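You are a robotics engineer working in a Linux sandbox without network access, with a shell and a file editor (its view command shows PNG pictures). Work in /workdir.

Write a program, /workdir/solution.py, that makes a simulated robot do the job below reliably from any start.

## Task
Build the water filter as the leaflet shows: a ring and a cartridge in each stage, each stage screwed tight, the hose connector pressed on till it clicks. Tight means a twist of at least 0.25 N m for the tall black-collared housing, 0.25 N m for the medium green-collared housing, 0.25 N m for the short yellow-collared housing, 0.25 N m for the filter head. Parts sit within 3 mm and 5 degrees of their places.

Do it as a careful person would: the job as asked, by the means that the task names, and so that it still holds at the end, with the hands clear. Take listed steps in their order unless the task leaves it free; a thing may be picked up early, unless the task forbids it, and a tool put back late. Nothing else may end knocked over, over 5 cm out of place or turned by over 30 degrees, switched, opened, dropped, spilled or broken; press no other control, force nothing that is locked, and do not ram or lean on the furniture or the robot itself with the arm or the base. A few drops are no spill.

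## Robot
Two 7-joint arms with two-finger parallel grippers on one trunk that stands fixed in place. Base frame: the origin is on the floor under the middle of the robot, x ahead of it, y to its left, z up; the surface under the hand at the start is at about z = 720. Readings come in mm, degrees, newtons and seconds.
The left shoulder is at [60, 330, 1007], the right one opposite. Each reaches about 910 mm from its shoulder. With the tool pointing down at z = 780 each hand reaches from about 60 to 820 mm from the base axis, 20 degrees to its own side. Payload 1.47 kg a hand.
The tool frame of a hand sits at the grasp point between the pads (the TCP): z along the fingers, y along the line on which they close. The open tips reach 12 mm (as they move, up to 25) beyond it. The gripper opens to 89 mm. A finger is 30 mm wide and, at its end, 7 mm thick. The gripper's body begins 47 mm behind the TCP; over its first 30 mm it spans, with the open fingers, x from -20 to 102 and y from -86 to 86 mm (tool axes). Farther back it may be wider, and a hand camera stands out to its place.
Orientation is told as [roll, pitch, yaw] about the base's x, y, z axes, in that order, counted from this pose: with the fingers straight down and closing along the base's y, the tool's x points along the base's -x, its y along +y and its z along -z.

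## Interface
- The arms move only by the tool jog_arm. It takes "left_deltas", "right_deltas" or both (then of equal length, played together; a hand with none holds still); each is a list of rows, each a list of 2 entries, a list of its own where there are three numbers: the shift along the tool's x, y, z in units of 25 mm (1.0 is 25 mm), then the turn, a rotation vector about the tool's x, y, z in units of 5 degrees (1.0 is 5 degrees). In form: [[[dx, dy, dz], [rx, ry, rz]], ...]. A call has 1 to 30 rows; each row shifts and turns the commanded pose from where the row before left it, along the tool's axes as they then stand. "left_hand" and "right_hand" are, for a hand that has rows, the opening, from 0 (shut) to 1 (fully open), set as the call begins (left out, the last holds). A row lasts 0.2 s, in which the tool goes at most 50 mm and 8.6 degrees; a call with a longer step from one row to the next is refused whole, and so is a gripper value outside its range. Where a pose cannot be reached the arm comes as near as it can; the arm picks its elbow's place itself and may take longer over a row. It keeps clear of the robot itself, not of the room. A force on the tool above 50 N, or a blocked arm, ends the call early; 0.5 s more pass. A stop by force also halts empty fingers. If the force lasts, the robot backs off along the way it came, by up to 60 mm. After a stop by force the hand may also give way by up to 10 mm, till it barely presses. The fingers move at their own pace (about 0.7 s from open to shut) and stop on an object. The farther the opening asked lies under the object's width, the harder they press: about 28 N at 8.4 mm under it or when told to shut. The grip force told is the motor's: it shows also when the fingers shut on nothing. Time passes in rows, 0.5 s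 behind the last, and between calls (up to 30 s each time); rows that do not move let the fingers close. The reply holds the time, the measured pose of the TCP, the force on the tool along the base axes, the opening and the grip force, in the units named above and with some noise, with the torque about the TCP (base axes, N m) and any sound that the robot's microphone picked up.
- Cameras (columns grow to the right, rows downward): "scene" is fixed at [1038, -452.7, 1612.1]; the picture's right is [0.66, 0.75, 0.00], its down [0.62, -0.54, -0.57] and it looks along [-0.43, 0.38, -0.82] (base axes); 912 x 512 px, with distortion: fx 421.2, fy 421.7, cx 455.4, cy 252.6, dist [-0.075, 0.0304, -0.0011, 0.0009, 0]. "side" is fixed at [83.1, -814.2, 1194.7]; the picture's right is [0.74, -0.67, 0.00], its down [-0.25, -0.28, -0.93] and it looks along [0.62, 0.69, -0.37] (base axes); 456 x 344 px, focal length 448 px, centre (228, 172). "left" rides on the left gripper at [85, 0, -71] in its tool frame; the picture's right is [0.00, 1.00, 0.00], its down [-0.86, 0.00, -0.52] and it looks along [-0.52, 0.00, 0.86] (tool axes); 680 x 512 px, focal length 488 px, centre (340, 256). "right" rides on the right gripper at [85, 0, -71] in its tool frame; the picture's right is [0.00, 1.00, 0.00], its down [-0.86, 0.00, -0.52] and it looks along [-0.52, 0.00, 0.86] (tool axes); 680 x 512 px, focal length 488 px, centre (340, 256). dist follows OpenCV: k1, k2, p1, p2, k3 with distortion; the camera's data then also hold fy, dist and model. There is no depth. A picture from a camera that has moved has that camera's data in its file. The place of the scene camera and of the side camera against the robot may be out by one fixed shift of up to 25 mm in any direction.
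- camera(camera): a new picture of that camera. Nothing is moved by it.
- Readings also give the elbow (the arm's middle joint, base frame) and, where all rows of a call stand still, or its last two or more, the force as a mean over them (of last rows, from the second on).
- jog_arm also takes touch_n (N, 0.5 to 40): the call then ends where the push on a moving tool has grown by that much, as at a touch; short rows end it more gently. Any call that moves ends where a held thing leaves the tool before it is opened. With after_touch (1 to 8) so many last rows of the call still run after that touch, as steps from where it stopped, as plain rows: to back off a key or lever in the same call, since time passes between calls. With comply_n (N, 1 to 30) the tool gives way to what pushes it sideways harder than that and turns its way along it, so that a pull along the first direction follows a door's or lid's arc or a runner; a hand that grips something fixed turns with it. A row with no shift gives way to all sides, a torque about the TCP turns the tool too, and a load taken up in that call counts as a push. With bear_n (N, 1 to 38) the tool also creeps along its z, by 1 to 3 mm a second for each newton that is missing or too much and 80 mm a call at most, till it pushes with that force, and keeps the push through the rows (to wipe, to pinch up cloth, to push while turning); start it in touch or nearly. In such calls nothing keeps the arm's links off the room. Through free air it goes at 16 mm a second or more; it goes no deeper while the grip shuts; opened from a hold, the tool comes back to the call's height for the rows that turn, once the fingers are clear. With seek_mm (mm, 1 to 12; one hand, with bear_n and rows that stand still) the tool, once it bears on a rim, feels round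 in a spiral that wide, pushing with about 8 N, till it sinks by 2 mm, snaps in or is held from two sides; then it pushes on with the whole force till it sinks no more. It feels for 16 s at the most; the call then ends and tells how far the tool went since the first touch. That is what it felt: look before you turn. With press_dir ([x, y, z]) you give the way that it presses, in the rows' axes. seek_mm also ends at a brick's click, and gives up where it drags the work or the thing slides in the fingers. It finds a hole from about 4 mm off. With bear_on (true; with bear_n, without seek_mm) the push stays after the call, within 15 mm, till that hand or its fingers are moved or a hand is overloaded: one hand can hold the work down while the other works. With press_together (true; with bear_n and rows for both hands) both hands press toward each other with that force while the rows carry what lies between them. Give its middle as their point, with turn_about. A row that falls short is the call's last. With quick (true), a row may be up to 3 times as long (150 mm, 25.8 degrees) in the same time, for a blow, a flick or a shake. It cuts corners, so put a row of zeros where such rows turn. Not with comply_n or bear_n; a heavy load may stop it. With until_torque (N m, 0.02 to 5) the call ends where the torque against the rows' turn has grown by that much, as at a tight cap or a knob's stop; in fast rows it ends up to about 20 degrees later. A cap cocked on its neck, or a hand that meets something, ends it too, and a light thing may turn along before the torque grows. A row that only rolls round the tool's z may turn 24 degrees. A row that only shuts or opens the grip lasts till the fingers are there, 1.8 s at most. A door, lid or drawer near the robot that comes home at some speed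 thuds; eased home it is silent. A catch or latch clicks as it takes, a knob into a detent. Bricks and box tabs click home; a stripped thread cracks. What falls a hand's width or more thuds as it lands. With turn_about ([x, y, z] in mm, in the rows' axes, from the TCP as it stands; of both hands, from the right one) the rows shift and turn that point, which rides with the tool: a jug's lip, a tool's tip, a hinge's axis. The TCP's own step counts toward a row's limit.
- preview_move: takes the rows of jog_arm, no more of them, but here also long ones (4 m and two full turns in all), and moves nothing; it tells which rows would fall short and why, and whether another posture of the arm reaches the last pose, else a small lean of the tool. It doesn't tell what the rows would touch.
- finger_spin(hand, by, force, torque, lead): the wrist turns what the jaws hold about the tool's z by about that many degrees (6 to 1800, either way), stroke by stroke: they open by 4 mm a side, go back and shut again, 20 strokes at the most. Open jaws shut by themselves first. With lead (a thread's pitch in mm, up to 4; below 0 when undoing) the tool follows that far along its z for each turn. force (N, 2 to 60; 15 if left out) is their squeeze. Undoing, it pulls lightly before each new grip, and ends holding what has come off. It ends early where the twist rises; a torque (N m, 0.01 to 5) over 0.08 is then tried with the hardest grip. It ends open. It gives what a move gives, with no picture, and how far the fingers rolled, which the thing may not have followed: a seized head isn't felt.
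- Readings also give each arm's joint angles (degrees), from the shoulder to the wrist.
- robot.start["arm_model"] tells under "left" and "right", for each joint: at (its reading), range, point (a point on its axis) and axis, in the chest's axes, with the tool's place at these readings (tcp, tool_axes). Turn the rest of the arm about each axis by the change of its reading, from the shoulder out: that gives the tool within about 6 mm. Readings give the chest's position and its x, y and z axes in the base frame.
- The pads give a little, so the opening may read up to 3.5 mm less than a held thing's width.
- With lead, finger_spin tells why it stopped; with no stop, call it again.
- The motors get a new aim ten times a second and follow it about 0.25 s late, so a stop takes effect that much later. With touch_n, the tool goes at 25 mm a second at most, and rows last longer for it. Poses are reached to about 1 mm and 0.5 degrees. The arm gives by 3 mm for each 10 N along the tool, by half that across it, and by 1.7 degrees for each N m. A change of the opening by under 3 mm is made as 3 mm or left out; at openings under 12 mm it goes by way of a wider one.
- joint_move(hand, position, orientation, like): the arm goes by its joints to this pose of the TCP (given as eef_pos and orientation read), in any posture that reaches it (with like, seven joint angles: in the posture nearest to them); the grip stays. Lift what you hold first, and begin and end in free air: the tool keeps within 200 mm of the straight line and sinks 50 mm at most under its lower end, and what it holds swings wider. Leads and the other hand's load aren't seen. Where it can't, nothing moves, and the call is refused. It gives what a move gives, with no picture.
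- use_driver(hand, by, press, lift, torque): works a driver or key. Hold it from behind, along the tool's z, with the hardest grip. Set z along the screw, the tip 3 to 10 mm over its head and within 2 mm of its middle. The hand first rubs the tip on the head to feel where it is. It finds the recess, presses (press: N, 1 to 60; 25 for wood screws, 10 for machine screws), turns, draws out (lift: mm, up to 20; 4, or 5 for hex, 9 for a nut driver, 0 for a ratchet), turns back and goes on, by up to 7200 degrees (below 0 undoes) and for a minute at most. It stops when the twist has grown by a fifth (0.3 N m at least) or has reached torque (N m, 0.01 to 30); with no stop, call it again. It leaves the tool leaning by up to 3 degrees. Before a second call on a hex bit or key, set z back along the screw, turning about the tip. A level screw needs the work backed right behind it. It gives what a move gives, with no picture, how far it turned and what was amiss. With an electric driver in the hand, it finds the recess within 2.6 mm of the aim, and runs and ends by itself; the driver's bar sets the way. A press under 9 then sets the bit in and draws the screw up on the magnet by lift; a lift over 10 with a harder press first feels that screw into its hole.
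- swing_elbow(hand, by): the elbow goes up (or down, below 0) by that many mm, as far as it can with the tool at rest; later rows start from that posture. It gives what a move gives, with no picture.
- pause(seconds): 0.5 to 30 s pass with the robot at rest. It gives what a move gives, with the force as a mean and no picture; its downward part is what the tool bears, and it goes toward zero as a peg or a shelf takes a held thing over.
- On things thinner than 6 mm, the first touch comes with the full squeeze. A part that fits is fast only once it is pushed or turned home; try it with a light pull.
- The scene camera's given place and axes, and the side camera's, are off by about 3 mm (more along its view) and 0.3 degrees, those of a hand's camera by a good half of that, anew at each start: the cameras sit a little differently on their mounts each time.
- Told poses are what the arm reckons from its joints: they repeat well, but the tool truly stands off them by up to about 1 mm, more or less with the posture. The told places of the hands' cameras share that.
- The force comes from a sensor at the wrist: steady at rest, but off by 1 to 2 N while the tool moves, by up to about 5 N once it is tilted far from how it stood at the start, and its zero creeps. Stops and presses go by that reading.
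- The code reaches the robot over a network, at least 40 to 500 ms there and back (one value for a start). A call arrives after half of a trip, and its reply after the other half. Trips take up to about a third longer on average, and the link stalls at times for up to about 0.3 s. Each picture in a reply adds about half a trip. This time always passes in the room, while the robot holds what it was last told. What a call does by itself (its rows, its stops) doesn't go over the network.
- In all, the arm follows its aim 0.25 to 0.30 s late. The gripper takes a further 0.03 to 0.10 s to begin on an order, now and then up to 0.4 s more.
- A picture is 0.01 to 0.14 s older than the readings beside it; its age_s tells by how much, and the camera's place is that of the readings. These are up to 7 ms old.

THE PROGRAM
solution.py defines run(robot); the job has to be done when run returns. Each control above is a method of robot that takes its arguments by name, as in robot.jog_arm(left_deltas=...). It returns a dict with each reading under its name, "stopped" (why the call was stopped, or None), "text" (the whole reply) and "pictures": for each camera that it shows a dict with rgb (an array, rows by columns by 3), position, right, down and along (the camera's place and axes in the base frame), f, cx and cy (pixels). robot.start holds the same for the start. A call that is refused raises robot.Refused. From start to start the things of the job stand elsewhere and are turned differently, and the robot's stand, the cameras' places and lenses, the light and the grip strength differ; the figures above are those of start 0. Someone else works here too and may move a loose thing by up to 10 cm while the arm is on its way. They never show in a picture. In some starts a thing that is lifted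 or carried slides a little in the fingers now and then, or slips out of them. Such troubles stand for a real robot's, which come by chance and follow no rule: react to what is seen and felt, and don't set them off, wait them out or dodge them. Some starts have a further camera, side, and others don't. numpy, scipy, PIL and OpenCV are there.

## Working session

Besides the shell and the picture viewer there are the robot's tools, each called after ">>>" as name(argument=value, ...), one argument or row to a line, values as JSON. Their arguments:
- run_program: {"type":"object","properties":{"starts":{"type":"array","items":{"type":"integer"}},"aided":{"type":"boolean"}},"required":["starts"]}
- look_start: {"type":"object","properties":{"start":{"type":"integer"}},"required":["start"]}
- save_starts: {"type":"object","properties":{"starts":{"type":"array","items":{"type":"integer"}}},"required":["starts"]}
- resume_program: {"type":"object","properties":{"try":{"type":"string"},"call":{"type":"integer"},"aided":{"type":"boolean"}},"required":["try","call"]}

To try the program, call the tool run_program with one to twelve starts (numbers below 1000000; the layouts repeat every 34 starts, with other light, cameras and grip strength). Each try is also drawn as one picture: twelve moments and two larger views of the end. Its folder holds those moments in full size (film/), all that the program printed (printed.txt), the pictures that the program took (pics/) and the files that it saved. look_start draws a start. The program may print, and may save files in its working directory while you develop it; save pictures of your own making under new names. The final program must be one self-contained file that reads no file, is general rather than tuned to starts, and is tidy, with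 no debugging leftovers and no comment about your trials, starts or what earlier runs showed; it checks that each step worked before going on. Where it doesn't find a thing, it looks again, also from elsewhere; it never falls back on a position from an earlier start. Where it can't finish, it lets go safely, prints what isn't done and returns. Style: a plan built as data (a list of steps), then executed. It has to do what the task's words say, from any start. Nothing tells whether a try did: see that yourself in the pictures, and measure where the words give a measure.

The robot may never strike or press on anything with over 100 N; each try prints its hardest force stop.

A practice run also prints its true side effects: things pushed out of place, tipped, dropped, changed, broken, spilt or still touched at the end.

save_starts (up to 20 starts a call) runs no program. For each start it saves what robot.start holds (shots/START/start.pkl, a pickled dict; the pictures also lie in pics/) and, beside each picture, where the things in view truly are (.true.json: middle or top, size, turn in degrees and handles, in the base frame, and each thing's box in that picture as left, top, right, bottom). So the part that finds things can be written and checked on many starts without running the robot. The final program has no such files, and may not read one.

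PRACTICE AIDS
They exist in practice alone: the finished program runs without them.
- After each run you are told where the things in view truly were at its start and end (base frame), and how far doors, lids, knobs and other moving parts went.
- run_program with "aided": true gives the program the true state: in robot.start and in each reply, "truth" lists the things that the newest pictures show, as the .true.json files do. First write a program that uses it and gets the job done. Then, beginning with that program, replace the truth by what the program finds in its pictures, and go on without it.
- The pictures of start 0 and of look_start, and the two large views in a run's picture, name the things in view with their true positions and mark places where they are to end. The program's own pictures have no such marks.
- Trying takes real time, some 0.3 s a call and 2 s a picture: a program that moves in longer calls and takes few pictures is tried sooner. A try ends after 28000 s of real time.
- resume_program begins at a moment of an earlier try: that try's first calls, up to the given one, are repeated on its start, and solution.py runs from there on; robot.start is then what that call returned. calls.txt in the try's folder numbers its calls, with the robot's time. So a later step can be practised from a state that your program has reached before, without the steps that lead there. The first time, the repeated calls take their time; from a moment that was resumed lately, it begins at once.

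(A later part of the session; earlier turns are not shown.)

```bash
cd /workdir; cat dev/d_arm.py dev/e_room.py
```

```text
# -------------------------------------------------------------------- arms

FULL_OPENING = 89.0
WRIST_TO_TCP, EASY_REACH = 247.0, 715.0
STILL = [[0.0, 0.0, 0.0], [0.0, 0.0, 0.0]]
GIVE = np.array([0.18, 0.18, 0.42])


def tip_reach(opening):
    """How far the finger tips stand beyond the TCP at this opening."""
    return float(np.sqrt(55.0 ** 2 - ((opening - 18.0) / 2) ** 2) - 30.0)


class Link:
    """The robot, with its latest readings and what it has heard."""

    def __init__(self, robot):
        self.robot = robot
        self.readings = robot.start
        self.heard = ""

    def call(self, control, **arguments):
        try:
            self.readings = getattr(self.robot, control)(**arguments)
        except self.robot.Refused as refusal:
            raise Trouble(f"{control} was refused: {refusal}") from refusal
        self.heard += str(self.readings.get("heard") or "")
        return self.readings


class Chain:
    """Kinematics of one arm, for choosing poses that it can reach."""

    def __init__(self, start, side):
        model = start["arm_model"][side]
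        origin, axes = np.array(start["chest position"]), np.array(start["chest axes"])
        self.zero = np.array(model["at"], float)
        self.low, self.high = np.array(model["range"], float).T
        self.points = np.array(model["point"]) @ axes + origin
        self.axes = unit(np.array(model["axis"]) @ axes)
        self.tcp = np.array(model["tcp"]) @ axes + origin
        self.tool = (np.array(model["tool_axes"]) @ axes).T
        self.shoulder = self.points[0]

    def forward(self, joints):
        """The tool's place and axes, and their change per radian of each joint."""
        steps = Rotation.from_rotvec(self.axes * (joints - self.zero)[:, None], degrees=True)
        rot, shift, points, axes = np.eye(3), np.zeros(3), [], []
        for step, point, axis in zip(steps.as_matrix(), self.points, self.axes):
            points.append(rot @ point + shift)
            axes.append(rot @ axis)
            rot = rot @ step
            shift = points[-1] - rot @ point
        tcp = rot @ self.tcp + shift
        return tcp, rot @ self.tool, np.hstack([np.cross(axes, tcp - points) / 300, axes]).T

    def follow(self, joints, pos, rot):
        """Joint angles near the given ones for a pose, the last one unwrapped; or None."""
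        joints = np.array(joints, float)
        low, high = self.low[:6] + [5, 5, 5, 30, 5, 5], self.high[:6] - 5
        for _ in range(40):
            tcp, tool, jacobian = self.forward(joints)
            error = np.r_[(pos - tcp) / 300, np.radians(rotvec(rot @ tool.T))]
            if length(error) < 0.003:
                return joints
            step = np.degrees(jacobian.T @ np.linalg.solve(
                jacobian @ jacobian.T + 1e-3 * np.eye(6), error))
            joints += step * min(1.0, 20 / np.abs(step).max())
            joints[:6] = np.clip(joints[:6], low, high)
        return None

    def posture(self, pos, rot):
        """Joint angles for a pose with the elbow up and room at the wrist; or None."""
        wrist = pos - WRIST_TO_TCP * rot[:, 2] - self.shoulder
        if length(wrist) > EASY_REACH + 45:
            return None
        joints = np.array([bearing(wrist) * np.sign(self.axes[0, 2]), 20, 0, 100, 0, 60, 0], float)
        tool = self.forward(joints)[1]
        joints = self.follow(joints, pos, swing(tool[:, 2], rot[:, 2]) @ tool)
        if joints is None:
            return None
        joints[6] += self.roll_sign * rotvec(self.forward(joints)[1].T @ rot)[2]
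        joints[6] = (joints[6] + 180) % 360 - 180
        return joints if abs(joints[6]) < self.high[6] - 8 else None

    @property
    def roll_sign(self):
        return np.sign(self.axes[6] @ self.tool[:, 2])


class Arm:
    """One arm: its readings and its moves."""

    def __init__(self, link, side):
        self.link, self.side = link, side
        self.sign = 1 if side == "left" else -1
        self.chain = Chain(link.robot.start, side)
        self.camera_error = np.zeros(6)
        self.aim = self.pos, self.rot

    def read(self, name):
        return np.array(self.link.readings[f"{self.side}_{name}"], float)

    @property
    def pos(self):
        return self.read("eef_pos")

    @property
    def rot(self):
        told = Rotation.from_euler("xyz", self.read("orientation"), degrees=True)
        return told.as_matrix() @ FINGERS_DOWN

    @property
    def opening(self):
        return float(self.read("width"))

    @property
    def force(self):
        return self.read("contact_force")

    @property
    def twist(self):
        """The torque against a clockwise turn, seen from above."""
        return float(self.read("ft_torque")[2])

    def outward(self, point):
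        """The bearing of a point from the shoulder."""
        return bearing(point - self.chain.shoulder)

    def facing(self, point, offset=-60.0):
        """Fingers-down axes at a point, with the camera turned by offset from straight outward."""
        return downward(self.outward(point) + offset)

    def drawn_in(self, pos, rot):
        """The place, drawn toward the shoulder as far as it takes to reach it with these axes."""
        wrist = pos - WRIST_TO_TCP * rot[:, 2] - self.chain.shoulder
        spare = np.sqrt(max(EASY_REACH ** 2 - wrist[2] ** 2, 0)) - length(wrist[:2])
        return pos + min(spare, 0) * heading(bearing(wrist))

    def jog(self, rows, opening=None, **options):
        if opening is not None:
            options[f"{self.side}_hand"] = float(np.clip(opening / FULL_OPENING, 0, 1))
        reply = self.link.call("jog_arm", **{f"{self.side}_deltas": rows}, **options)
        if reply["stopped"] or "out of reach" in reply["text"]:
            self.aim = self.pos, self.rot
            return reply
        pos, rot = self.aim
        for shift, twist in np.array(rows):
            pos, rot = pos + 25 * rot @ shift, rot @ turn(twist, 5 * length(twist))
        self.aim = pos, rot
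        return reply

    def grip(self, opening):
        self.jog([STILL] * 3, opening)

    def line(self, pos, rot, step, spin):
        """Poses along a straight line, rolling the way round that the wrist has room for."""
        pos0, rot0 = self.aim
        lean = rotvec(swing(rot0[:, 2], rot[:, 2]))
        roll = rotvec((turn(lean, length(lean)) @ rot0).T @ rot)[2]

        def poses(count):
            return [(pos0 + (pos - pos0) * t, turn(lean, length(lean) * t) @ rot0 @ turn(UP, roll * t))
                    for t in np.linspace(0, 1, count + 1)[1:]]

        if abs(roll) + length(lean) > 10:
            joints = self.read("joint angles")
            for pose in poses(6):
                reached = self.chain.follow(joints, *pose)
                joints = joints if reached is None else reached
            if abs(joints[6]) > 178:
                roll -= 360 * np.sign(joints[6]) * self.chain.roll_sign
        turning = np.hypot(roll, length(lean))
        return poses(int(np.ceil(max(length(pos - pos0) / step, turning / spin, 1))))

    def can_follow(self, poses):
        """Whether the joints have room for a path from the present posture."""
        joints = self.read("joint angles")
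        for pose in poses:
            joints = self.chain.follow(joints, *pose)
            if joints is None or abs(joints[6]) > 166:
                return False
        return True

    def follow(self, poses, opening=None, touch=None):
        """Takes the commanded pose through the poses. Returns whether a touch ended that."""
        rows = [[(r0.T @ (p1 - p0) / 25).tolist(), (rotvec(r0.T @ r1) / 5).tolist()]
                for (p0, r0), (p1, r1) in zip([self.aim] + poses, poses)] + [STILL] * 2
        options = {"touch_n": touch} if touch else {}
        for first in range(0, len(rows), 30):
            stopped = self.jog(rows[first:first + 30], opening, **options)["stopped"]
            if stopped and touch:
                self.jog([STILL] * 3)
                return True
            if stopped:
                raise Trouble(f"the {self.side} arm was stopped: {stopped}")
        return False

    def shift(self, pos, rot=None, step=35.0, spin=8.0, **options):
        return self.follow(self.line(pos, self.aim[1] if rot is None else rot, step, spin), **options)

    def reach(self, pos, rot, within=3.0):
        """Corrects what is left of a move, to within so many mm and degrees."""
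        for tries_left in (2, 1, 0):
            miss = max(length(self.pos - pos), length(rotvec(self.rot.T @ rot)))
            if miss > within and tries_left:
                self.aim = self.pos, self.rot
                self.shift(pos, rot)
        if miss > max(within, 3.0):
            raise Trouble(f"the {self.side} arm fell short of {np.round(pos)}")

    def move(self, pos, rot, within=3.0, **options):
        """Goes straight through free air to a pose."""
        self.shift(pos, rot, **options)
        self.reach(pos, rot, within)

    def bear(self, force):
        """Pushes into what the tool touches, or gives way to it, till the force on it reads so."""
        for _ in range(6):
            if length(self.force - force) > 2.0:
                self.shift(self.aim[0] + np.clip((self.force - force) * GIVE, -8, 8), step=3.0)

    def wrist_room(self, way):
        """How far the hand can roll clockwise (way 1) or back (way -1)."""
        return 168 - way * self.chain.roll_sign * self.read("joint angles")[6]

    def roll(self, degrees, step, pitch=0.0, press=0.0, **options):
        """Rolls the hand clockwise along a thread, while it is commanded deeper by press."""
        count = int(np.ceil(abs(degrees) / step))
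        rows = [[[0.0, 0.0, pitch * degrees / 360 / count / 25], [0.0, 0.0, degrees / count / 5]]] * count
        into, out = ([[0.0, 0.0, way * press / 25], [0.0, 0.0, 0.0]] for way in (1, -1))
        return self.jog([into] + rows + [out] if press else rows + [STILL] * 2, **options)["stopped"]

    def repose(self, pos, rot):
        """Goes to a pose by the joints, ending with the elbow up."""
        joints = self.chain.posture(pos, rot)
        if joints is None:
            raise Trouble(f"the {self.side} arm cannot reach {np.round(pos)}")
        told = Rotation.from_matrix(rot @ FINGERS_DOWN).as_euler("xyz", degrees=True)
        self.link.call("joint_move", hand=self.side, position=pos.tolist(),
                       orientation=told.tolist(), like=joints.tolist())
        self.aim = pos, rot


# ------------------------------------------------------- room and planning

FOOT_BULK = Shape("foot", ((0, 14, 0, 96), (14, 48, 0, 64), (48, 52, 0, 27.5), (52, 65, 0, 21.2)))
RAILS = Shape("rails", ((-8, 0, 0, 42),))
RING_OFFSET = 22.8
BOARD_TOP, RIM_TOP = TABLE + 10, TABLE + 17.5
BACKDROP = np.radians(36)


def bulk(part):
    """The part with all that sticks out of it."""
    return replace(part, shape=FOOT_BULK) if part.shape is FOOT else part


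def clearance(points, parts):
    """How far the points stay from the parts, up to 50."""
    low, high = points.min(0) - 130, points.max(0) + 130
    return min([part.gap(points) for part in parts
                if (low < part.base).all() and (part.base < high).all()] + [50.0])


def box_points(low, high, spacing):
    counts = np.ceil(np.subtract(high, low) / spacing).astype(int) + 1
    indices = np.indices(counts).reshape(3, -1).T
    indices = indices[((indices == 0) | (indices == counts - 1)).any(1)]
    return low + indices / (counts - 1) * np.subtract(high, low)


@lru_cache
def hand_points(opening):
    """Points on the fingers, and points on the rest of the hand, in the tool frame."""
    span = max(opening / 2 + 42, 62)
    fingers = [box_points(low, high, 8) for low, high in finger_boxes(opening)]
    rest = [box_points([-20, -span, -110], [20, span, -47], 14),
            box_points([20, -55, -110], [102, 55, -47], 14),
            box_points([-48, -60, -290], [48, 60, -110], 24)]
    for side in (-1, 1):
        corners = [[-18, side * (opening / 2 + 8), -47], [18, side * (opening / 2 + 30), -20]]
        rest.append(box_points(*np.sort(corners, 0), 12))
    return np.vstack(fingers), np.vstack(rest)


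@dataclass(frozen=True, eq=False)
class Grasp:
    """A pose of the tool, the width of what it holds there, and how wide it opens for that."""

    pos: np.ndarray
    rot: np.ndarray
    width: float
    opening: float
    from_above: bool = False
    cost: float = 0.0

    def likeness(self, pos, rot):
        """How nearly another pose puts the fingers at the same places: 0 to 1."""
        apart = (length(pos - self.pos) + 20 * length(rot[:, 2] - self.rot[:, 2])
                 + self.opening / 2 * length(np.cross(rot[:, 1], self.rot[:, 1])))
        return max(1 - apart / 25, 0)


class Room:
    """What stands on the table, and where that leaves room for the hands.

    The strip in front of the parts is bare. Beside and behind them unknown things may stand.
    """

    def __init__(self, parts):
        self.loose, self.stack, self.misses = list(parts), [], []
        self.rails = [Part(RAILS, part.base) for part in parts if part.shape is RING]
        centres = np.array([part.centre for part in parts if part.shape is not CONNECTOR])
        self.front = min(part.centre[0] for part in parts) - 55
        self.sides = centres[:, 1].min() - 90, centres[:, 1].max() + 90
        self.back = max(self.depth(part) for part in parts)
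        self.outposts = [part.centre[:2] for part in parts if part.shape is CONNECTOR]

    @staticmethod
    def depth(part):
        """Where the foot of a board would be that leans back and just touches the part."""
        x, _, z = part.outside(bulk(part).shape.hull).T
        return (x - (z - TABLE) * np.tan(BACKDROP)).max()

    @property
    def skyline(self):
        """The height of the tallest loose part."""
        return max([part.outside(part.shape.hull)[:, 2].max() for part in self.loose] + [RIM_TOP])

    def others(self, part):
        return [other for other in self.loose + self.stack if other is not part]

    def update(self, old, new):
        self.loose = [part for part in self.loose if part is not old] + ([new] if new else [])
        if new:
            self.back = max(self.back, self.depth(new))
        if new and not self.sides[0] + 70 < new.centre[1] < self.sides[1] - 70:
            self.outposts.append(new.centre[:2])

    def gap(self, points, skip=None):
        """How far the points stay from the known things and all that may stick out of them."""
        return clearance(points, map(bulk, self.others(skip) + self.rails))

    def margin(self, points):
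        """How far the points stay from where unknown things may stand."""
        x, y, z = points.T
        aside = np.min([np.maximum(self.sides[0] - y, y - self.sides[1])]
                       + [np.hypot(x - u, y - v) - 90 for u, v in self.outposts], axis=0)
        beyond = np.maximum(x - self.back, aside)
        return np.maximum((z - TABLE) * np.sin(BACKDROP) - beyond * np.cos(BACKDROP), z - TABLE - 220).min()

    def headroom(self, points, top=RIM_TOP):
        """How far the points stay above the table, and above the board and the tray."""
        return (points[:, 2] - np.where(points[:, 0] < self.front, TABLE, top)).min()

    def risk(self, pos, rot, opening, part):
        """A cost for having the open hand round a part in this pose; infinite if it would hit."""
        fingers, rest = (points @ rot.T + pos for points in hand_points(round(opening)))
        floor, height = fingers[:, 2].min() - part.lowest, self.headroom(rest)
        if floor < (-1 if part.shape is RING else 2) or height < 6:
            return np.inf
        tips = fingers + 6 * UP if part.shape is RING else fingers
        near, wide = self.gap(tips, part), min(self.gap(rest, part), bulk(part).gap(rest))
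        margins = self.margin(fingers), self.margin(rest)
        if wide < 4 or min(margins) < -25 or near < 1 and clearance(tips, self.others(part)) < 1:
            return np.inf
        lacks = (6 - near if near >= 1 else 12, 15 - wide, 15 - height, 1 - margins[0], 2 - margins[1],
                 min(2 - self.headroom(fingers), 3), -self.headroom(fingers, BOARD_TOP))
        return (float(np.maximum(lacks, 0) @ (0.3, 0.1, 0.1, 0.4, 0.25, 0.3, 0.25))
                + sum(2.5 * miss.likeness(pos, rot) for miss in self.misses))

    def spots(self, arm, near):
        """Bare places in front, the nearest to a point first."""
        xs = np.arange(self.front - 45, max(self.front - 130, 360), -35)
        ys = np.arange(self.sides[0] + 90, self.sides[1] - 70, 30)
        spots = [np.array([x, y, TABLE]) for x, y in product(xs, ys)]
        spots = [spot for spot in spots if self.gap(circle(30, 8, 12) + spot) > 25
                 and 330 < length(at_height(arm.chain.shoulder, TABLE) - spot) < 600]
        return sorted(spots, key=lambda spot: length(spot - near))


def strain(arm, pos, rot):
    """A cost for the arm's posture at a pose; infinite if that is out of reach."""
    joints = arm.chain.posture(pos + 12 * heading(arm.outward(pos)), rot)
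    if joints is None or abs(joints[6]) > 160:
        return np.inf
    _, _, _, elbow, forearm, wrist, roll = joints
    return (abs(forearm) / 150 + max(abs(wrist - 70) - 35, 0) / 40 + max(20 - wrist, 0) / 8
            + max(elbow - 145, 0) / 10 + abs(roll + 120 * arm.chain.roll_sign) / 400)


def top_grasps(part):
    """Grasps along the part's axis. A ring is taken by its wall."""
    height, width = part.shape.hold
    axis = part.axis if part.tilt > 8 else UP
    pos = part.at(height) + axis * tip_reach(width)
    for rot in (swing(UP, axis) @ downward(yaw) for yaw in range(0, 360, 10)):
        if part.shape is RING:
            for side in (1, -1):
                yield Grasp(pos + side * RING_OFFSET * rot[:, 1], rot, width, width + 9, True)
        else:
            for slack in (16, 9):
                yield Grasp(pos, rot, width, width + slack, True, (16 - slack) / 14)


def side_grasps(part, rot):
    """Grasps with the given tool axes that close across the part, or on its two ends."""
    shape = part.shape
    if abs(rot[:, 1] @ part.axis) > 0.9:
        for x, depth in product((0, -8, 8), (3, 7)):
            pos = part.centre - rot @ [x, 0, tip_reach(shape.height) - depth]
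            yield Grasp(pos, rot, shape.height, shape.height + 11, cost=1.5 - depth / 14)
        return
    heights = np.arange(0.5, shape.height)
    radii = np.array([max((r for low, high, _, r in shape.sizes if low < z < high), default=0) for z in heights])
    for radius in {round(r) for r in radii if 10 < r < 30}:
        zone = np.abs(radii - radius) < 1.1
        width = 2 * radii[zone].max()
        closed = hand_points(round(width + 2))[0]
        for height, x, depth in product(np.percentile(heights[zone], (20, 50, 80)), (0, -9, 9), (3.5, 8)):
            pos = part.at(height) - rot @ [x, 0, tip_reach(width) - depth]
            sideways, _, deep = ((part.at(heights[:, None]) - pos) @ rot).T
            between = (np.abs(sideways) < 15) & (deep < tip_reach(width))
            touching = heights[zone & (np.abs(sideways) < 14) & (deep < tip_reach(width) - 2)]
            if (len(touching) >= 6 and radii[between].max() <= width / 2
                    and bulk(part).gap(closed @ rot.T + pos) > 0):
                lever = abs(touching.mean() - 0.5 * shape.height) * np.sin(np.radians(part.tilt))
                cost = max(16 - len(touching), 0) / 8 + (8 - depth) / 10 + lever / 30
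                yield Grasp(pos, rot, width, width + 12, cost=cost)


def side_axes(part):
    """Tool axes from which the part might be taken other than along its axis."""
    approaches = [-UP] + [turn(heading(yaw), lean) @ -UP
                          for lean, yaw in product((10, 20, 30, 40, 55), range(0, 360, 15))]
    if 45 < part.tilt < 135:
        approaches += [turn(np.cross(UP, part.axis), -lean) @ -part.axis for lean in (30, 35, 40, 50, 55, 60, 90)]
    for z in approaches:
        if 8 < angle(z, part.axis) < 172:
            pairs = [(unit(np.cross(part.axis, z)), z)]
            if part.shape.height < 52 and abs(z @ part.axis) < 0.1:
                pairs.append((part.axis, unit(z - (z @ part.axis) * part.axis)))
            for (y, along), sign in product(pairs, (1, -1)):
                yield np.column_stack([np.cross(sign * y, along), sign * y, along])


def turned(part, grasp, axis):
    """The held part and the tool's pose when the part rests at the origin with that axis."""
    held, rot = part.seen_from(grasp.pos, grasp.rot), swing(part.axis, axis) @ grasp.rot
    goal = resting(part.shape, axis, TABLE)
    goal = replace(goal, base=at_height(goal.base, TABLE)) if part.shape is FOOT else goal
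    return goal, goal.base - rot @ held.base, rot


def landing_risk(part, grasp, axis):
    """A cost for how near the hand comes to the table when it sets the part down with that axis."""
    _, pos, rot = turned(part, grasp, axis)
    fingers, rest = ((points @ rot[2]).min() + pos[2] - TABLE for points in hand_points(round(grasp.opening)))
    if fingers < 1.5 or rest < 8 or angle(rot[:, 2], -UP) > 62:
        return np.inf
    return max(18 - rest, 0) / 8 + (part.shape in CARTRIDGES and fingers < SOCKET + 2)


def best_top_grasp(room, arm, part):
    options = [replace(grasp, cost=grasp.cost + room.risk(grasp.pos, grasp.rot, grasp.opening, part))
               for grasp in top_grasps(part)]
    best = None
    for grasp in sorted(options, key=lambda grasp: grasp.cost):
        if grasp.cost < (best.cost if best else np.inf):
            cost = (grasp.cost + strain(arm, grasp.pos - 40 * grasp.rot[:, 2], grasp.rot)
                    + length(rotvec(arm.rot.T @ grasp.rot)) / 200)
            if cost < (best.cost if best else np.inf):
                best = replace(grasp, cost=cost)
    return best


def best_side_grasp(room, arm, part, goal_axis):
    """The best grasp after which the part can be set down with goal_axis(tool axes) as its axis."""
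    best, limit = None, 12.0
    options = [(angle(rot[:, 2], -UP) / 25 + length(rotvec(arm.rot.T @ rot)) / 300, rot) for rot in side_axes(part)]
    for cost, rot in sorted(options, key=lambda option: option[0]):
        landing = swing(part.axis, goal_axis(rot)) @ rot[:, 2]
        if cost > limit or angle(landing, -UP) > 62:
            continue
        cost += strain(arm, part.centre - 25 * rot[:, 2], rot)
        for grasp in side_grasps(part, rot) if cost < limit else ():
            total = cost + grasp.cost + landing_risk(part, grasp, goal_axis(rot))
            if total < limit:
                total += room.risk(grasp.pos, rot, grasp.opening, part)
            if total < limit:
                best, limit = replace(grasp, cost=total), total
    return best


def uprighting_cost(room, arm, part):
    """A cost for taking a lying part from its top's side, to stand it up."""
    y = unit(np.cross(UP, part.axis))
    rot = turn(y, 30) @ downward(bearing(-part.axis))
    risk = room.risk(part.centre - 22 * rot[:, 2], rot, 2 * part.shape.radius + 12, part)
    return min(risk + strain(arm, part.centre - 110 * rot[:, 2], rot), 20)


def landings(room, arm, part, grasp, axis, spots):
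    """Ways to set the grasped part down, best first: the part there, and the tool's pose."""
    goal, pos, rot = turned(part, grasp, axis)
    options = []
    for (rank, spot), yaw in product(enumerate(spots), range(-180, 180, 20)):
        spin, shift = turn(UP, yaw), at_height(spot, 0)
        placed, pose = goal.moved(shift, spin), (shift + spin @ pos, spin @ rot)
        cost = rank / 12 + abs(yaw) / 300 + room.risk(*pose, grasp.opening, placed)
        if cost < np.inf:
            cost += strain(arm, *pose) + (uprighting_cost(room, arm, placed) if placed.tilt > 45 else 0)
            options.append((cost, placed, *pose))
    return [option[1:] for option in sorted(options, key=lambda option: option[0]) if option[0] < np.inf]


def choose_grasp(room, arm, part):
    """A grasp of the part, and the axis with which to set it down if that grasp won't do for fitting it; or None."""
    if part.tilt < 40 and (grasp := best_top_grasp(room, arm, part)):
        return grasp, UP
    if part.shape is not RING:
        if part.tilt < 135 and (grasp := best_side_grasp(room, arm, part, lambda rot: UP)):
            if part.tilt < 45 or grasp.cost < 5.5 or part.centre[0] < room.front:
                return grasp, UP

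        def level(rot):
            return unit(at_height(part.axis if part.tilt < 135 else -rot[:, 2], 0))

        if part.tilt > 45 and (grasp := best_side_grasp(room, arm, part, level)):
            return grasp, level(grasp.rot)
    return None
```

```bash
cd /workdir; cat dev/f_hands.py
```

```text
# ------------------------------------------------- looking, taking, leaving

PARTS_AREA, WHOLE_TABLE = ((470, 900), (-440, 500)), ((260, 950), (-560, 600))
SURVEY_HEIGHT = 1070.0
IDENTIFIED, ALIGNED = 0.28, 0.42


def around(point, reach):
    return tuple((middle - reach, middle + reach) for middle in point[:2])


def centred(held):
    """A part in the tool frame, as the closing fingers square it up between them."""
    return replace(held, base=held.base * [1, 0, 1], axis=unit(held.axis * [1, 0, 1]))


class Worker:
    """Finds the parts, takes them up and sets them down, with one arm at a time."""

    def __init__(self, robot):
        self.link = Link(robot)
        self.arms = Arm(self.link, "left"), Arm(self.link, "right")
        self.room = self.grasp = self.held = None
        self.surveys = 0

    # ---- moving about

    @staticmethod
    def rest_pose(arm):
        pos = np.array([370.0, 400.0 * arm.sign, 1020.0])
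        return pos, arm.facing(pos)

    def park(self):
        """Takes the arm to its side, and brings its elbow back up if that has wandered."""
        arm, pose = self.arm, self.rest_pose(self.arm)
        try:
            self.travel(*pose, 8.0)
        except Trouble:
            arm.shift(at_height(arm.pos, max(arm.pos[2], SURVEY_HEIGHT)), arm.rot)
            arm.repose(*pose)
        log("  park", arm.read("joint angles") - arm.chain.posture(*pose))  # DBG
        if np.abs(arm.read("joint angles") - arm.chain.posture(*pose)).max() > 20:
            arm.repose(*pose)

    def use(self, arm):
        """Goes on with this arm, after taking the other one out of its way."""
        if arm is not self.arm:
            self.park()
            self.arm = arm

    def raised(self, pos, rot, floor):
        """The lowest place over pos where the hand and its load are clear of things and of the floor."""
        cloud = np.vstack(hand_points(round(self.arm.opening)))[::2]
        if self.held:
            cloud = np.vstack([cloud, self.held.outside(bulk(self.held).shape.hull)])
        cloud = cloud @ rot.T + pos
        rise = max(floor + 10 - cloud[:, 2].min(), 0)
        while self.room.gap(cloud + rise * UP) < 12 or self.room.margin(cloud + rise * UP) < 0:
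            rise += 6
        return pos + rise * UP

    def travel(self, pos, rot, within=3.0, opening=None, floor=None):
        """Goes to a pose, over whatever stands on the way."""
        arm = self.arm
        poses = [arm.aim] + arm.line(pos, rot, 30.0, 8.0)
        height = 0.0
        if self.room:
            floor = floor or self.room.skyline
            places = [(place, self.raised(place, axes, floor)) for place, axes in poses[1:-1]]
            height = max((high[2] for low, high in places if high[2] > low[2]), default=0.0)

        def climb(place, axes):
            steps = int(np.ceil(max(height - place[2], 0) / 25))
            return [(at_height(place, z), axes) for z in np.linspace(place[2], height, steps + 1)]

        over = [(at_height(place, max(place[2], height)), axes) for place, axes in poses]
        path = climb(*poses[0])[1:] + over + climb(pos, rot)[:0:-1]
        arm.follow([(arm.drawn_in(*pose), pose[1]) for pose in path] + [(pos, rot)], opening)
        arm.reach(pos, rot, within)

    # ---- looking

    def picture(self):
        arm = self.arm
        reply = self.link.robot.camera(camera=arm.side)
        note(reply, arm)  # DBG
        return Picture(reply["pictures"][arm.side], arm.pos, arm.rot, arm.opening, arm.camera_error)

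    def view(self, pos, rot, opening=None):
        """A picture from a pose, or from as near to it as is free and in reach."""
        for _ in range(2):
            pos = self.raised(self.arm.drawn_in(pos, rot), rot, self.room.skyline)
        self.travel(pos, rot, 8.0, opening)
        return self.picture()

    def views(self, pos, rot, opening=None):
        """Two pictures of what the fingers would reach in a pose: from aside, then from behind."""
        aside = min((pos + rot @ [0, y, -95] for y in (55, -55)),
                    key=lambda place: length(place - self.arm.chain.shoulder))
        return [self.view(aside, rot, opening), self.view(pos - 70 * rot[:, 2], rot)]

    def survey(self):
        """Looks over the table for all parts that are not built in; each time from other places."""
        rows = ((500.0, 340.0), (590.0, 400.0))[self.surveys % 2] if self.surveys else (540.0,)
        pictures = []
        for arm in sorted(self.arms, key=lambda arm: arm is not self.arm):
            self.use(arm)
            for x, y in product(rows, (0.0, 150.0, 300.0)):
                pos = np.array([x, 30 + arm.sign * (70 + y), SURVEY_HEIGHT])
                self.travel(pos, arm.facing(pos, 20 * arm.sign), 8.0, FULL_OPENING)
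                pictures.append(self.picture())
        stack, shapes = self.room.stack if self.room else [], list(KIT)
        for part in stack:
            shapes.remove(part.shape)
        parts = identify(shapes, pictures, WHOLE_TABLE if self.surveys else PARTS_AREA, stack)
        self.surveys += 1
        log("survey", len(parts), "of", len(shapes), *[brief(p) for p in parts if p.score < 0.5 or p.tilt > 10 or off(p) > 5])  # DBG
        if self.room:
            self.room.loose = parts
        elif len(parts) > len(shapes) / 2:
            self.room = Room(parts)
        else:
            raise Trouble("the parts are not to be seen")

    def find(self, shape):
        """The nearest loose part of a shape."""
        if not self.room or all(part.shape is not shape for part in self.room.loose):
            self.survey()
        parts = [part for part in self.room.loose if part.shape is shape]
        if not parts:
            raise Trouble(f"the {shape.name} is not to be seen")
        return min(parts, key=lambda part: length(part.centre[:2]))

    def recognise(self, part, pictures, known_as=None):
        """A part as all the pictures show it near its supposed place, or None."""
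        others = [other for other in self.room.others(known_as or part)
                  if length(other.centre - part.centre) < 130]
        seen = align(part, pictures, FREE, 6.0, others)
        if seen.score < 0.72:
            seen = likeliest([seen] + [align(guess, pictures, FREE, 10.0, others) for guess in leanings(part)])
        scores = [align(seen, [picture], LEVEL, 0.8, others).score for picture in pictures]
        log("  seen", brief(seen), "%.2f %.2f" % tuple(scores), "moved %.1f" % length(seen.centre - part.centre))  # DBG
        return seen if seen.score > ALIGNED + 0.08 and min(scores) > ALIGNED else None

    def search(self, part):
        """Looks round the place where a part was supposed to be, and notes where it is."""
        pictures = []
        for y in (-50, 50):
            pos = at_height(part.centre, TABLE + 240) + turn(UP, self.arm.outward(part.centre)) @ [-65, y, 0]
            pictures.append(self.view(pos, self.arm.facing(pos, -35), FULL_OPENING))
        found = identify([part.shape], pictures, around(part.centre, 150), self.room.others(part))
        log("  search", *[brief(p) for p in found])  # DBG
        self.room.update(part, found[0] if found and found[0].score > IDENTIFIED else None)

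    # ---- taking

    @property
    def holding(self):
        return self.held is not None and self.arm.opening > self.grasp.width - 5

    def plan_grasp(self, part):
        """Goes on with an arm that can take the part and returns its grasp; else with the nearer one."""
        arms = sorted(self.arms, key=lambda arm: length(part.centre - arm.chain.shoulder))
        for arm in arms:
            if choice := choose_grasp(self.room, arm, part):
                self.use(arm)
                return choice[0]
        self.use(arms[0])
        return None

    def missed(self, grasp, reason):
        """The trouble of a grasp that failed; grasps like it are avoided from now on."""
        self.room.misses.append(grasp)
        return Trouble(reason)

    def approach(self, shape):
        """Brings the open fingers just short of a part. Returns the part, the grasp and its axis."""
        for _ in range(4):
            supposed = self.find(shape)
            grasp = self.plan_grasp(supposed)
            part = grasp and self.recognise(supposed, self.views(grasp.pos, grasp.rot, grasp.opening))
            if not part:
                self.search(supposed)
                continue
            self.room.update(supposed, part)
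            if not (choice := choose_grasp(self.room, self.arm, part)):
                continue
            grasp, axis = choice
            log("  grasp", self.arm.side, "top" if grasp.from_above else "side", "cost %.1f lean %.0f w %.0f" % (grasp.cost, angle(grasp.rot[:, 2], -UP), grasp.width), axis)  # DBG
            self.travel(self.raised(grasp.pos - 60 * grasp.rot[:, 2], grasp.rot, TABLE), grasp.rot, opening=grasp.opening)
            if self.arm.shift(grasp.pos - 28 * grasp.rot[:, 2], step=5.0, touch=6.0):
                raise self.missed(grasp, f"the hand met something over the {shape.name}")
            self.arm.reach(grasp.pos - 28 * grasp.rot[:, 2], grasp.rot, 0.5)
            last = align(part, [self.picture()], LEVEL, 3.0, self.room.others(part))
            log("  last", brief(last), "moved %.1f" % length(last.centre - part.centre))  # DBG
            if last.score > ALIGNED and length(last.centre - part.centre) < 2.5:
                return part, grasp, axis
            self.arm.shift(grasp.pos - 70 * grasp.rot[:, 2])
        raise Trouble(f"the fingers can't be brought to the {shape.name}")

    def straddle(self, part, grasp):
        """Takes the open fingers down round a part, narrowing them if one lands on a rim beside it."""
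        arm, along = self.arm, grasp.rot[:, 2]
        goal = grasp.pos + 0.5 * along * (part.shape is RING)
        if not arm.shift(goal - 5 * along, step=3.0, touch=4.0):
            arm.shift(goal, step=1.0, touch=3.0)
        if 2.0 < (grasp.pos - arm.pos) @ along < 8.0 and part.shape is not RING:
            log("  narrowing, short %.1f" % ((grasp.pos - arm.pos) @ along))  # DBG
            arm.shift(arm.aim[0] - 2 * along, opening=grasp.width + 4)
            arm.shift(goal, grasp.rot, step=1.0, touch=3.0)
        if (grasp.pos - arm.pos) @ along > 2.5:
            log("  short %.1f" % ((grasp.pos - arm.pos) @ along))  # DBG
            raise self.missed(grasp, f"the fingers met something on their way to the {part.shape.name}")

    def take(self, shape):
        """Picks a part up. Returns the axis with which it can be set down."""
        part, grasp, axis = self.approach(shape)
        arm = self.arm
        self.straddle(part, grasp)
        arm.grip(grasp.width - 10)
        log("  grip w %.1f of %.1f short %.1f" % (arm.opening, grasp.width, (grasp.pos - arm.pos) @ grasp.rot[:, 2]), arm.force)  # DBG
        if not -4.5 < arm.opening - grasp.width < 3.0:
            arm.grip(grasp.opening)
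            raise self.missed(grasp, f"the fingers did not close on the {shape.name}")
        held = part.seen_from(arm.pos, arm.rot)
        if shape is not RING and abs(held.axis[1]) < 0.5:
            held = centred(held)
        self.grasp, self.held = grasp, held
        self.room.update(part, None)
        arm.shift(arm.aim[0] + 28 * UP, step=7.0)
        self.check_hold(self.picture())
        return axis

    def check_hold(self, picture):
        """Notes how the part sits in the fingers, where it may have slid or swung."""
        shape = self.held.shape
        if not self.holding:
            raise Trouble(f"the {shape.name} has slipped out of the fingers")
        expected = self.held.moved(picture.pos, picture.rot)
        seen = align(expected, [picture], FREE, 3.0)
        if seen.score < 0.62:
            pads = np.array([0.0, 0.0, 16.0])
            guesses = [self.held.moved(pads - turn([0, 1, 0], lean) @ pads, turn([0, 1, 0], lean))
                       for lean in (0, -12, 12, -25, 25)]
            fits = [align(guess.moved(picture.pos - slide * UP, picture.rot), [picture], FREE, 5.0)
                    for guess, slide in product(guesses, (0, 6))]
            seen = likeliest([seen] + fits)
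        log("  hold", brief(seen), "exp", brief(expected), "d", picture.rot.T @ (seen.centre - expected.centre), "ang %.1f" % angle(seen.axis, expected.axis))  # DBG
        if seen.score < ALIGNED:
            raise Trouble(f"the {shape.name} is not to be seen in the fingers")
        self.held = seen.seen_from(picture.pos, picture.rot)

    def fetch(self, shape):
        """Takes a part from above, after standing it up in front if it can't be taken so where it is."""
        for _ in range(5):
            if self.holding and self.grasp.from_above:
                return
            axis = self.take(shape)
            if not self.grasp.from_above:
                self.set_down(axis)
        raise Trouble(f"the {shape.name} could not be stood up")

    # ---- leaving

    def pose_for(self, goal, rot):
        """The tool's pose, with axes near rot, that puts the held part at the goal."""
        if goal.shape is not RING:
            rot = swing(rot @ self.held.axis, goal.axis) @ rot
        return goal.base - rot @ self.held.base, rot

    def height_over(self, goal):
        """How far the held part is above the goal."""
        if not self.holding:
            raise Trouble(f"the {goal.shape.name} has slipped out of the fingers")
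        return self.held.moved(self.arm.pos, self.arm.rot).centre[2] - goal.centre[2]

    def lower(self, goal, rot, beyond, slow=12.0):
        """Lowers the held part, slowly at the end, till it touches or is beyond the goal."""
        arm = self.arm
        pos, rot = self.pose_for(goal, rot)
        if not arm.shift(pos + slow * UP, rot, step=4.0, touch=4.0):
            arm.reach(pos + slow * UP, rot, 0.3)
            arm.shift(pos - beyond * UP, rot, step=1.5, touch=5.0)
        log("  lower", arm.pos - pos, "F", arm.force)  # DBG

    def let_go(self):
        """Opens the fingers and draws them back. The part counts as loose. Returns it."""
        arm = self.arm
        part, self.held = self.held.moved(arm.pos, arm.rot), None
        self.room.update(None, part)
        arm.grip(self.grasp.opening)
        arm.shift(arm.aim[0] - 45 * arm.rot[:, 2], step=12.0)
        return part

    def set_down(self, axis, spots=None):
        """Sets the held part down on the table with that axis, on one of the spots or in front."""
        arm, room = self.arm, self.room
        part = self.held.moved(arm.pos, arm.rot)
        grasp = replace(self.grasp, pos=arm.pos, rot=arm.rot)
        options = landings(room, arm, part, grasp, axis, spots or room.spots(arm, part.centre)[:24])
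        if not options:
            raise Trouble(f"there is no place to set the {part.shape.name} down")
        goal, pos, rot = next((option for option in options[:30] if
                               arm.can_follow(arm.line(option[1] + 70 * UP, option[2], 40.0, 12.0))), options[0])
        log("  set down at", goal.centre, goal.axis, "lean %.0f" % angle(rot[:, 2], -UP))  # DBG
        self.travel(pos + 26 * UP, rot, floor=RIM_TOP if part.shape is FOOT else None)
        self.check_hold(self.picture())
        self.lower(goal, rot, 14.0)
        if self.height_over(goal) > 6:
            raise Trouble(f"something is in the way of the {part.shape.name}")
        return self.let_go()
```

```bash
cd /workdir; cat dev/g_plan.py dev/z_dbg.py dev/z_stress.py
```

```text
# ---------------------------------------------------------------- building

TIGHT, TIGHT_ENOUGH = 0.5, 0.38
HARDEST_PRESS = 46.0
# Heights on the head: where the connector sits, and where the spigot ends.
SPIGOT_FOOT, SPIGOT_TOP = 29.0, HEAD.height


def tower(parts):
    """Parts that stand on one axis, as one part."""
    shape = parts[0].shape
    for part in parts[1:]:
        shape = shape.topped(part.shape, part.base[2] - parts[0].base[2])
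    return Part(shape, parts[0].base)


class Builder(Worker):
    """The steps of the leaflet."""

    @property
    def crown(self):
        """The uppermost body of the filter, and the ring and the cartridge on it."""
        stack = self.room.stack
        return stack[max(i for i, part in enumerate(stack) if part.shape not in (RING, *CARTRIDGES)):]

    def seat(self, shape):
        """Where a part belongs on the filter as far as it is built."""
        body = self.crown[0]
        if shape is CONNECTOR:
            return Part(shape, body.at(SPIGOT_FOOT))
        depth = SHOULDER if shape is RING else SOCKET if shape in CARTRIDGES else THREAD_START
        return Part(shape, body.top - depth * UP)

    def track(self, pictures, others=()):
        """Notes where the pictures show the filter. Returns whether they show it."""
        crown = tower(self.crown)
        seen = align(crown, pictures, LEVEL, 5.0, others)
        log("  track %.2f" % seen.score, (seen.base - crown.base)[:2], brief(replace(self.crown[0], base=seen.base)))  # DBG
        if seen.score > ALIGNED:
            self.room.stack = [part.moved(seen.base - crown.base, np.eye(3)) for part in self.room.stack]
        return seen.score > ALIGNED

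    def search_filter(self):
        """Looks from farther off for the filter, when it is not where it stood."""
        whole, pictures = tower(self.room.stack), []
        rot = self.arm.facing(whole.base)
        for y in (-90, 90):
            pictures.append(self.view(whole.top + rot @ [-30, y, -170], rot))
        stance = replace(whole, base=whole.base * UP)
        fits = [fit(guess, pictures, LEVEL, 5.0) for guess in sweep([stance], pictures, around(whole.base, 140), 6)]
        seen = likeliest([stance] + fits)
        log("  search filter %.2f" % seen.score, seen.base)  # DBG
        if seen.score < 0.75 * IDENTIFIED:
            raise Trouble("the filter is not to be seen")
        self.room.stack = [part.moved(seen.base - whole.base, np.eye(3)) for part in self.room.stack]

    def hover(self, shape):
        """Carries the held part over its seat, seeing both in one picture. Returns the tool's axes."""
        arm = self.arm
        for _ in range(3):
            top = tower(self.room.stack).top
            rot = arm.facing(top)
            pos, rot = self.pose_for(Part(shape, top + 16 * UP), rot)
            picture = self.view(pos + rot @ [-40, 0, 0], rot)
            self.check_hold(picture)
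            if self.track([picture], [self.held.moved(picture.pos, picture.rot)]):
                pos, rot = self.pose_for(self.seat(shape), rot)
                arm.move(at_height(pos, arm.aim[0][2]), rot, 1.5, step=12.0)
                return rot
            self.search_filter()
        raise Trouble("the filter is not to be seen from near by")

    def insert(self, shape, rim):
        """Lowers the held part past a rim that stands so high over its seat, feeling round if it catches."""
        arm, rot = self.arm, self.hover(shape)
        free, past = arm.force, max(rim - 5, 2.5)
        for aside in (np.zeros(3), *(1.2 * heading(yaw) for yaw in (0, 180, 90, 270))):
            goal = self.seat(shape).moved(aside, np.eye(3))
            self.lower(goal, rot, 5.0, max(rim + 4, 10))
            if self.height_over(goal) > past:
                arm.bear(free + 8 * UP)
                arm.bear(free)
                log("  eased %.1f" % self.height_over(goal))  # DBG
            if self.height_over(goal) <= past:
                return
        raise Trouble(f"the {shape.name} caught on the rim")

    def examine(self, part):
        """Looks at a part just left on the filter. Builds it in if it is seated, else returns it as seen."""
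        top = at_height(self.crown[0].base, max(part.top[2], self.crown[0].top[2]))
        pictures = self.views(top, self.arm.facing(top), 60.0)
        seen = self.recognise(self.seat(part.shape), pictures, part) or self.recognise(part, pictures)
        self.track(pictures, [seen or part])
        seat = self.seat(part.shape)
        log("  seat off", seen and seen.centre - seat.centre)  # DBG
        if seen and length((seen.centre - seat.centre) * [1, 1, 0.8]) < 2.6 and seen.tilt < 4.5:
            self.room.update(part, None)
            self.room.stack.append(seat)
            self.track(pictures)
            return None
        self.room.update(part, seen or part)
        return seen or part

    # ---- the steps

    def set_out(self, shape):
        """Moves the foot to the bare strip in front, where both arms reach it from above."""
        foot = self.find(shape)
        spot = np.array([np.clip(self.room.front - 95, 380, 470), np.clip(foot.base[1], -20, 70), TABLE])
        if length(foot.base - spot) > 40:
            self.take(shape)
            foot = self.set_down(UP, [spot])
        self.room.update(foot, None)
        self.room.stack = [Part(shape, at_height(foot.base, TABLE))]

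    def calibrate(self, shape):
        """Learns how each camera sits on its hand, by looking at the foot from all round."""
        for arm in sorted(self.arms, key=lambda arm: arm is not self.arm):
            self.use(arm)
            foot = self.room.stack[0]
            pictures = [self.view(foot.top + height * UP, arm.facing(foot.top, offset), FULL_OPENING)
                        for offset, height in ((-40, 60), (-110, 140), (175, 60), (105, 140), (35, 60))]
            if not self.track(pictures[-1:]):
                self.search_filter()
                raise Trouble(f"the {shape.name} has moved")
            arm.camera_error = mount_error(self.room.stack[0], pictures)
            log("  camera", arm.camera_error)  # DBG
            self.track(pictures)

    def settle_ring(self):
        """Pushes a ring down that hangs on the uppermost neck. Returns whether one lies on its shoulder."""
        arm, opening = self.arm, 47.0
        for _ in range(2):
            for ring in self.room.loose:
                if ring.shape is RING and length((ring.base - self.crown[0].base)[:2]) < 4.5:
                    pos = self.seat(RING).top + tip_reach(opening) * UP
                    rot = min((downward(bearing(ring.axis) + side) for side in (90, -90)),
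                              key=lambda rot: strain(arm, pos, rot))
                    self.travel(pos + 22 * UP, rot, 0.5, opening)
                    arm.shift(pos, step=1.5, touch=5.0)
                    arm.shift(pos + 60 * UP, step=12.0)
                    self.examine(ring)
        return self.room.stack[-1].shape is RING

    def lay(self, shape):
        """Drops a ring round the uppermost neck."""
        if not self.holding and self.settle_ring():
            return
        self.fetch(shape)
        rot = self.hover(shape)
        self.lower(Part(shape, self.crown[0].top + 1.0 * UP), rot, 0.0)
        self.grasp = replace(self.grasp, opening=16.0)
        self.examine(self.let_go())
        if not self.settle_ring():
            raise Trouble("the ring does not lie on its shoulder")

    def put(self, shape):
        """Sets a cartridge into the uppermost socket, or a collar onto the uppermost neck."""
        if self.room.stack[-1].shape is shape:
            return
        self.fetch(shape)
        self.insert(shape, SOCKET if shape in CARTRIDGES else THREAD_START)
        if self.examine(self.let_go()):
            raise Trouble(f"the {shape.name} does not sit in its place")

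    def tighten(self, press):
        """Turns the gripped part slowly while pressing the filter down. Returns the twist that it takes."""
        arm, twists = self.arm, [0.0]
        free_force, free_twist = arm.force, arm.twist
        arm.grip(0.0)
        while arm.wrist_room(1) > 30 and twists[-1] < 0.12:
            arm.bear(free_force + press * UP)
            stopped = arm.roll(min(arm.wrist_room(1) - 25, 84), 3.0, PITCH, until_torque=0.12)
            arm.bear(free_force + press * UP)
            log("    slow J7 %.1f z %.1f twist %.2f" % (arm.read("joint angles")[6], arm.pos[2], arm.twist - free_twist), arm.force, bool(stopped))  # DBG
            for count in range(16 if stopped else 0):
                arm.roll(min(max((TIGHT - twists[-1]) * 6, 1 + count / 3), 2.5), 1.0)
                twists.append(arm.twist - free_twist)
                if min(twists[-2:]) > TIGHT - 0.08 or twists[-1] > TIGHT + 0.1 or count > 2 and twists[-1] < 0.12:
                    break
        log("    twists", " ".join("%.2f" % t for t in twists), arm.force, "z %.1f" % arm.pos[2])  # DBG
        arm.bear(free_force)
        return max(map(min, twists, twists[1:] + twists[-1:]))

    def look_down_on(self, part):
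        """The uppermost part as it is seen from above."""
        top = part.top
        pictures = self.views(top, self.arm.facing(top), 60.0)
        seen = self.recognise(part, pictures, self.room.stack[-1])
        if not seen or seen.tilt > 5:
            self.search_filter()
            raise Trouble(f"the {part.shape.name} is not where it was")
        return seen

    def screw(self, shape):
        """Screws the uppermost part down, stroke by stroke, and checks that it went all the way."""
        arm, (height, width) = self.arm, shape.hold
        part, travel = self.room.stack[-1], THREAD_END - THREAD_START
        seen = self.look_down_on(part)
        log("  yaws", yaws())  # DBG
        down = np.clip(part.base[2] - seen.base[2] - 2, 0, travel)
        pos = at_height(seen.top, part.base[2] - down + height + tip_reach(width))
        lowest = part.base[2] - travel + height + tip_reach(width) - 3
        self.travel(pos + 35 * UP, arm.facing(pos), 0.5, width + 9)
        if arm.shift(pos + UP, step=4.0, touch=4.0):
            raise Trouble(f"the fingers met the {shape.name} too early")
        quick, twist = (0 if down > 1 else 3), 0.0
        for _ in range(7):
            arm.roll(8 - arm.wrist_room(-1), 23.0)
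            arm.reach(pos, downward(bearing(-arm.rot[:, 0])), 0.4)
            if quick:
                arm.grip(0.0)
                stopped = arm.roll(min(arm.wrist_room(1), 330), 11.8, PITCH, 5.0, until_torque=0.2)
                quick = 0 if stopped else quick - 1
                log("    quick J7 %.1f z %.1f w %.1f twist %.2f" % (arm.read("joint angles")[6], arm.pos[2], arm.opening, arm.twist), arm.force, bool(stopped))  # DBG
            else:
                arm.shift(at_height(pos, lowest), step=1.5, touch=4.0)
                twist = self.tighten(12.0 if shape is HEAD else 20.0)
            if abs(arm.opening - width) > 4:
                raise Trouble(f"the fingers lost the {shape.name}")
            pos = at_height(pos, arm.pos[2] + 0.5)
            arm.grip(width + 9)
            arm.shift(pos)
            if twist > TIGHT_ENOUGH:
                break
        arm.shift(pos + 45 * UP, step=12.0)
        home = replace(part, base=part.base - travel * UP)
        seen = self.look_down_on(home)
        log("  screwed twist %.2f" % twist, seen.base - home.base, yaws())  # DBG
        if twist < TIGHT_ENOUGH or seen.base[2] - home.base[2] > 3.0:
            raise Trouble(f"the {shape.name} is not screwed down tight")
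        self.room.stack[-1] = home

    def press(self, shape):
        """Presses the connector onto the spigot till it clicks."""
        self.fetch(shape)
        arm = self.arm
        free, self.link.heard = arm.force, ""
        self.insert(shape, SPIGOT_TOP - SPIGOT_FOOT)
        for _ in range(30):
            push = arm.force - free
            if "snap" in self.link.heard or push[2] > HARDEST_PRESS:
                break
            step = np.clip((HARDEST_PRESS - push[2]) / 4, 1.0, 3.0)
            arm.shift(arm.aim[0] + at_height(push * GIVE, -step), step=1.5)
            log("    press %.1f" % self.height_over(self.seat(shape)), arm.force - free, self.link.heard)  # DBG
        arm.bear(free)
        if "snap" not in self.link.heard and self.height_over(self.seat(shape)) > 1.5:
            raise Trouble(f"the {shape.name} did not click")
        if self.examine(self.let_go()):
            raise Trouble(f"the {shape.name} does not sit in its place")

    # ---- troubles

    def get_ready(self):
        for arm in self.arms:
            arm.repose(*self.rest_pose(arm))

    def recover(self, keep):
        """Frees the hand after a trouble. With keep, a part held from above stays in it."""
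        arm = self.arm
        arm.jog([STILL] * 3)
        if self.holding:
            arm.shift(arm.aim[0] + 25 * UP, step=8.0)
            if not (keep and self.grasp.from_above and self.held.shape is not FOOT):
                self.set_down(UP)
        elif self.held:
            lost, self.held = self.held.moved(arm.pos, arm.rot), None
            arm.shift(arm.aim[0] + 30 * UP, step=12.0)
            self.room.update(None, lost)
            if self.room.stack and length((lost.base - self.crown[0].base)[:2]) < 20:
                self.examine(lost)
            else:
                self.search(lost)
        else:
            if arm.read("finger_force") > 5:
                arm.grip(arm.opening + 12)
            arm.shift(arm.aim[0] - 50 * arm.rot[:, 2], step=12.0)


def stage(cartridge, cover):
    return [(Builder.lay, RING), (Builder.put, cartridge), (Builder.put, cover), (Builder.screw, cover)]


PLAN = [
    (Builder.set_out, FOOT),
    (Builder.calibrate, FOOT),
    *stage(CARBON, TALL),
    *stage(ZEOLITE, MEDIUM),
    *stage(FELT, SHORT),
    *stage(MESH, HEAD),
    (Builder.press, CONNECTOR),
]


def attempt(builder, action, shape):
    """Tries a step a few times. Returns whether it worked."""
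    for keep in (True, True, False, True, False):
        try:
            log("STEP", action.__name__, shape.name)  # DBG
            action(builder, shape)
            return True
        except Trouble as trouble:
            print(f"{action.__name__} {shape.name}: {trouble}")
        try:
            builder.recover(keep)
        except Trouble as trouble:
            print(f"while recovering: {trouble}")
    return False


def run(robot):
    builder = Builder(robot)
    start_log(builder)  # DBG
    builder.get_ready()
    left = list(PLAN)
    while left and attempt(builder, *left[0]):
        left.pop(0)
    builder.park()
    if left:
        print("Not done:", ", ".join(f"{action.__name__} {shape.name}" for action, shape in left))
    else:
        print("The filter is built.")
    end_log()  # DBG


import pickle, time
np.set_printoptions(precision=1, suppress=True, linewidth=200)
DBG = {"truth": [], "pics": [], "lines": []}
NAMES = {'filter foot': FOOT, 'tall black-collared housing': TALL, 'medium green-collared housing': MEDIUM, 'short yellow-collared housing': SHORT, 'filter head': HEAD, 'sealing ring': RING, 'carbon cartridge': CARBON, 'zeolite cartridge': ZEOLITE, 'felt cartridge': FELT, 'mesh cartridge': MESH, 'hose connector': CONNECTOR}
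def start_log(builder):
    DBG["b"] = builder; DBG["n"] = 0
    call = builder.link.call
    def counted(control, **a):
        DBG["n"] += 1
        r = call(control, **a)
        x = extras(r)
        if x and not (a.get("touch_n") or a.get("until_torque")) or "sound" in x or "heard" in x: log("   !", control, x)
        return r
    builder.link.call = counted
def extras(r):
    x = {k: v for k, v in r.items() if k not in ('text', 'pictures', 'truth', 'chest position', 'chest axes', 'time_s') and not k.startswith(('left_', 'right_', 'stopped in')) and 'allow' not in k and v is not None}
    return str(x)[:260] if x else ''
def note(reply, arm):
    DBG["n"] += 1
    DBG["truth"] = reply.get("truth") or []
    p = {k: v for k, v in reply["pictures"][arm.side].items() if k != "rgb"}
    b = DBG["b"]
    pack = lambda q: q and (q.shape.name, q.base, q.axis)
    p.update(n=DBG["n"], side=arm.side, pos=arm.pos, rot=arm.rot, opening=arm.opening, error=arm.camera_error, truth=DBG["truth"], held=pack(b.held),
             loose=[pack(q) for q in b.room.loose] if b.room else [], stack=[pack(q) for q in b.room.stack] if b.room else [])
    DBG["pics"].append(p)
def true_of(part):
    ts = [t for t in DBG["truth"] if NAMES.get(t["name"]) is part.shape]
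    return min(ts, key=lambda t: length(t["centre"] - part.centre)) if ts else None
def off(part):
    t = true_of(part)
    return length(part.centre - t["centre"]) if t else 0
def brief(part):
    t = true_of(part)
    s = "%s %s t%.0f s%.2f" % (part.shape.name[:4], part.centre.round().astype(int), part.tilt, part.score)
    return s + (" err%s T%.0f" % (part.centre - t["centre"], t["tilt"]) if t else "")
def log(*a):
    DBG["lines"].append(" ".join(["%4d %4.0f" % (DBG["n"], DBG["b"].link.readings["time_s"])] + [str(x) for x in a]))
    print(DBG["lines"][-1])
def end_log():
    pickle.dump(DBG["pics"], open("data.pkl", "wb"))
    print(" " * 2500)
def yaws():
    return [(t["name"][:4], t["yaw"]) for t in DBG["truth"] if NAMES.get(t["name"]) in (FOOT, TALL, MEDIUM, SHORT, HEAD) and length((t["centre"] - DBG["b"].room.stack[0].base)[:2]) < 10]
import random
_hover, DROPPED = Builder.hover, set()
def _stress_hover(self, shape):
    rnd = DBG.setdefault("rnd", random.Random(int(self.link.robot.start["left_eef_pos"][0] * 10)))
    key = len(self.room.stack)
    if key not in DROPPED:
        DROPPED.add(key)
        if rnd.random() < 0.35:
            arm = self.arm
            top = tower(self.room.stack).top
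            pos, rot = self.pose_for(Part(shape, top + 16 * UP), arm.facing(top))
            target, t = pos + rot @ [-40, 0, 0], rnd.uniform(0.25, 1.0)
            self.view(at_height(arm.pos * (1 - t) + target * t, max(target[2], arm.pos[2])), rot)
            log("  DROP", shape.name, self.held.moved(arm.pos, arm.rot).centre.round(), "tower", top.round())
            arm.grip(self.grasp.opening + 4)
            arm.grip(0.0)
            raise Trouble("test drop")
    return _hover(self, shape)
Builder.hover = _stress_hover
```

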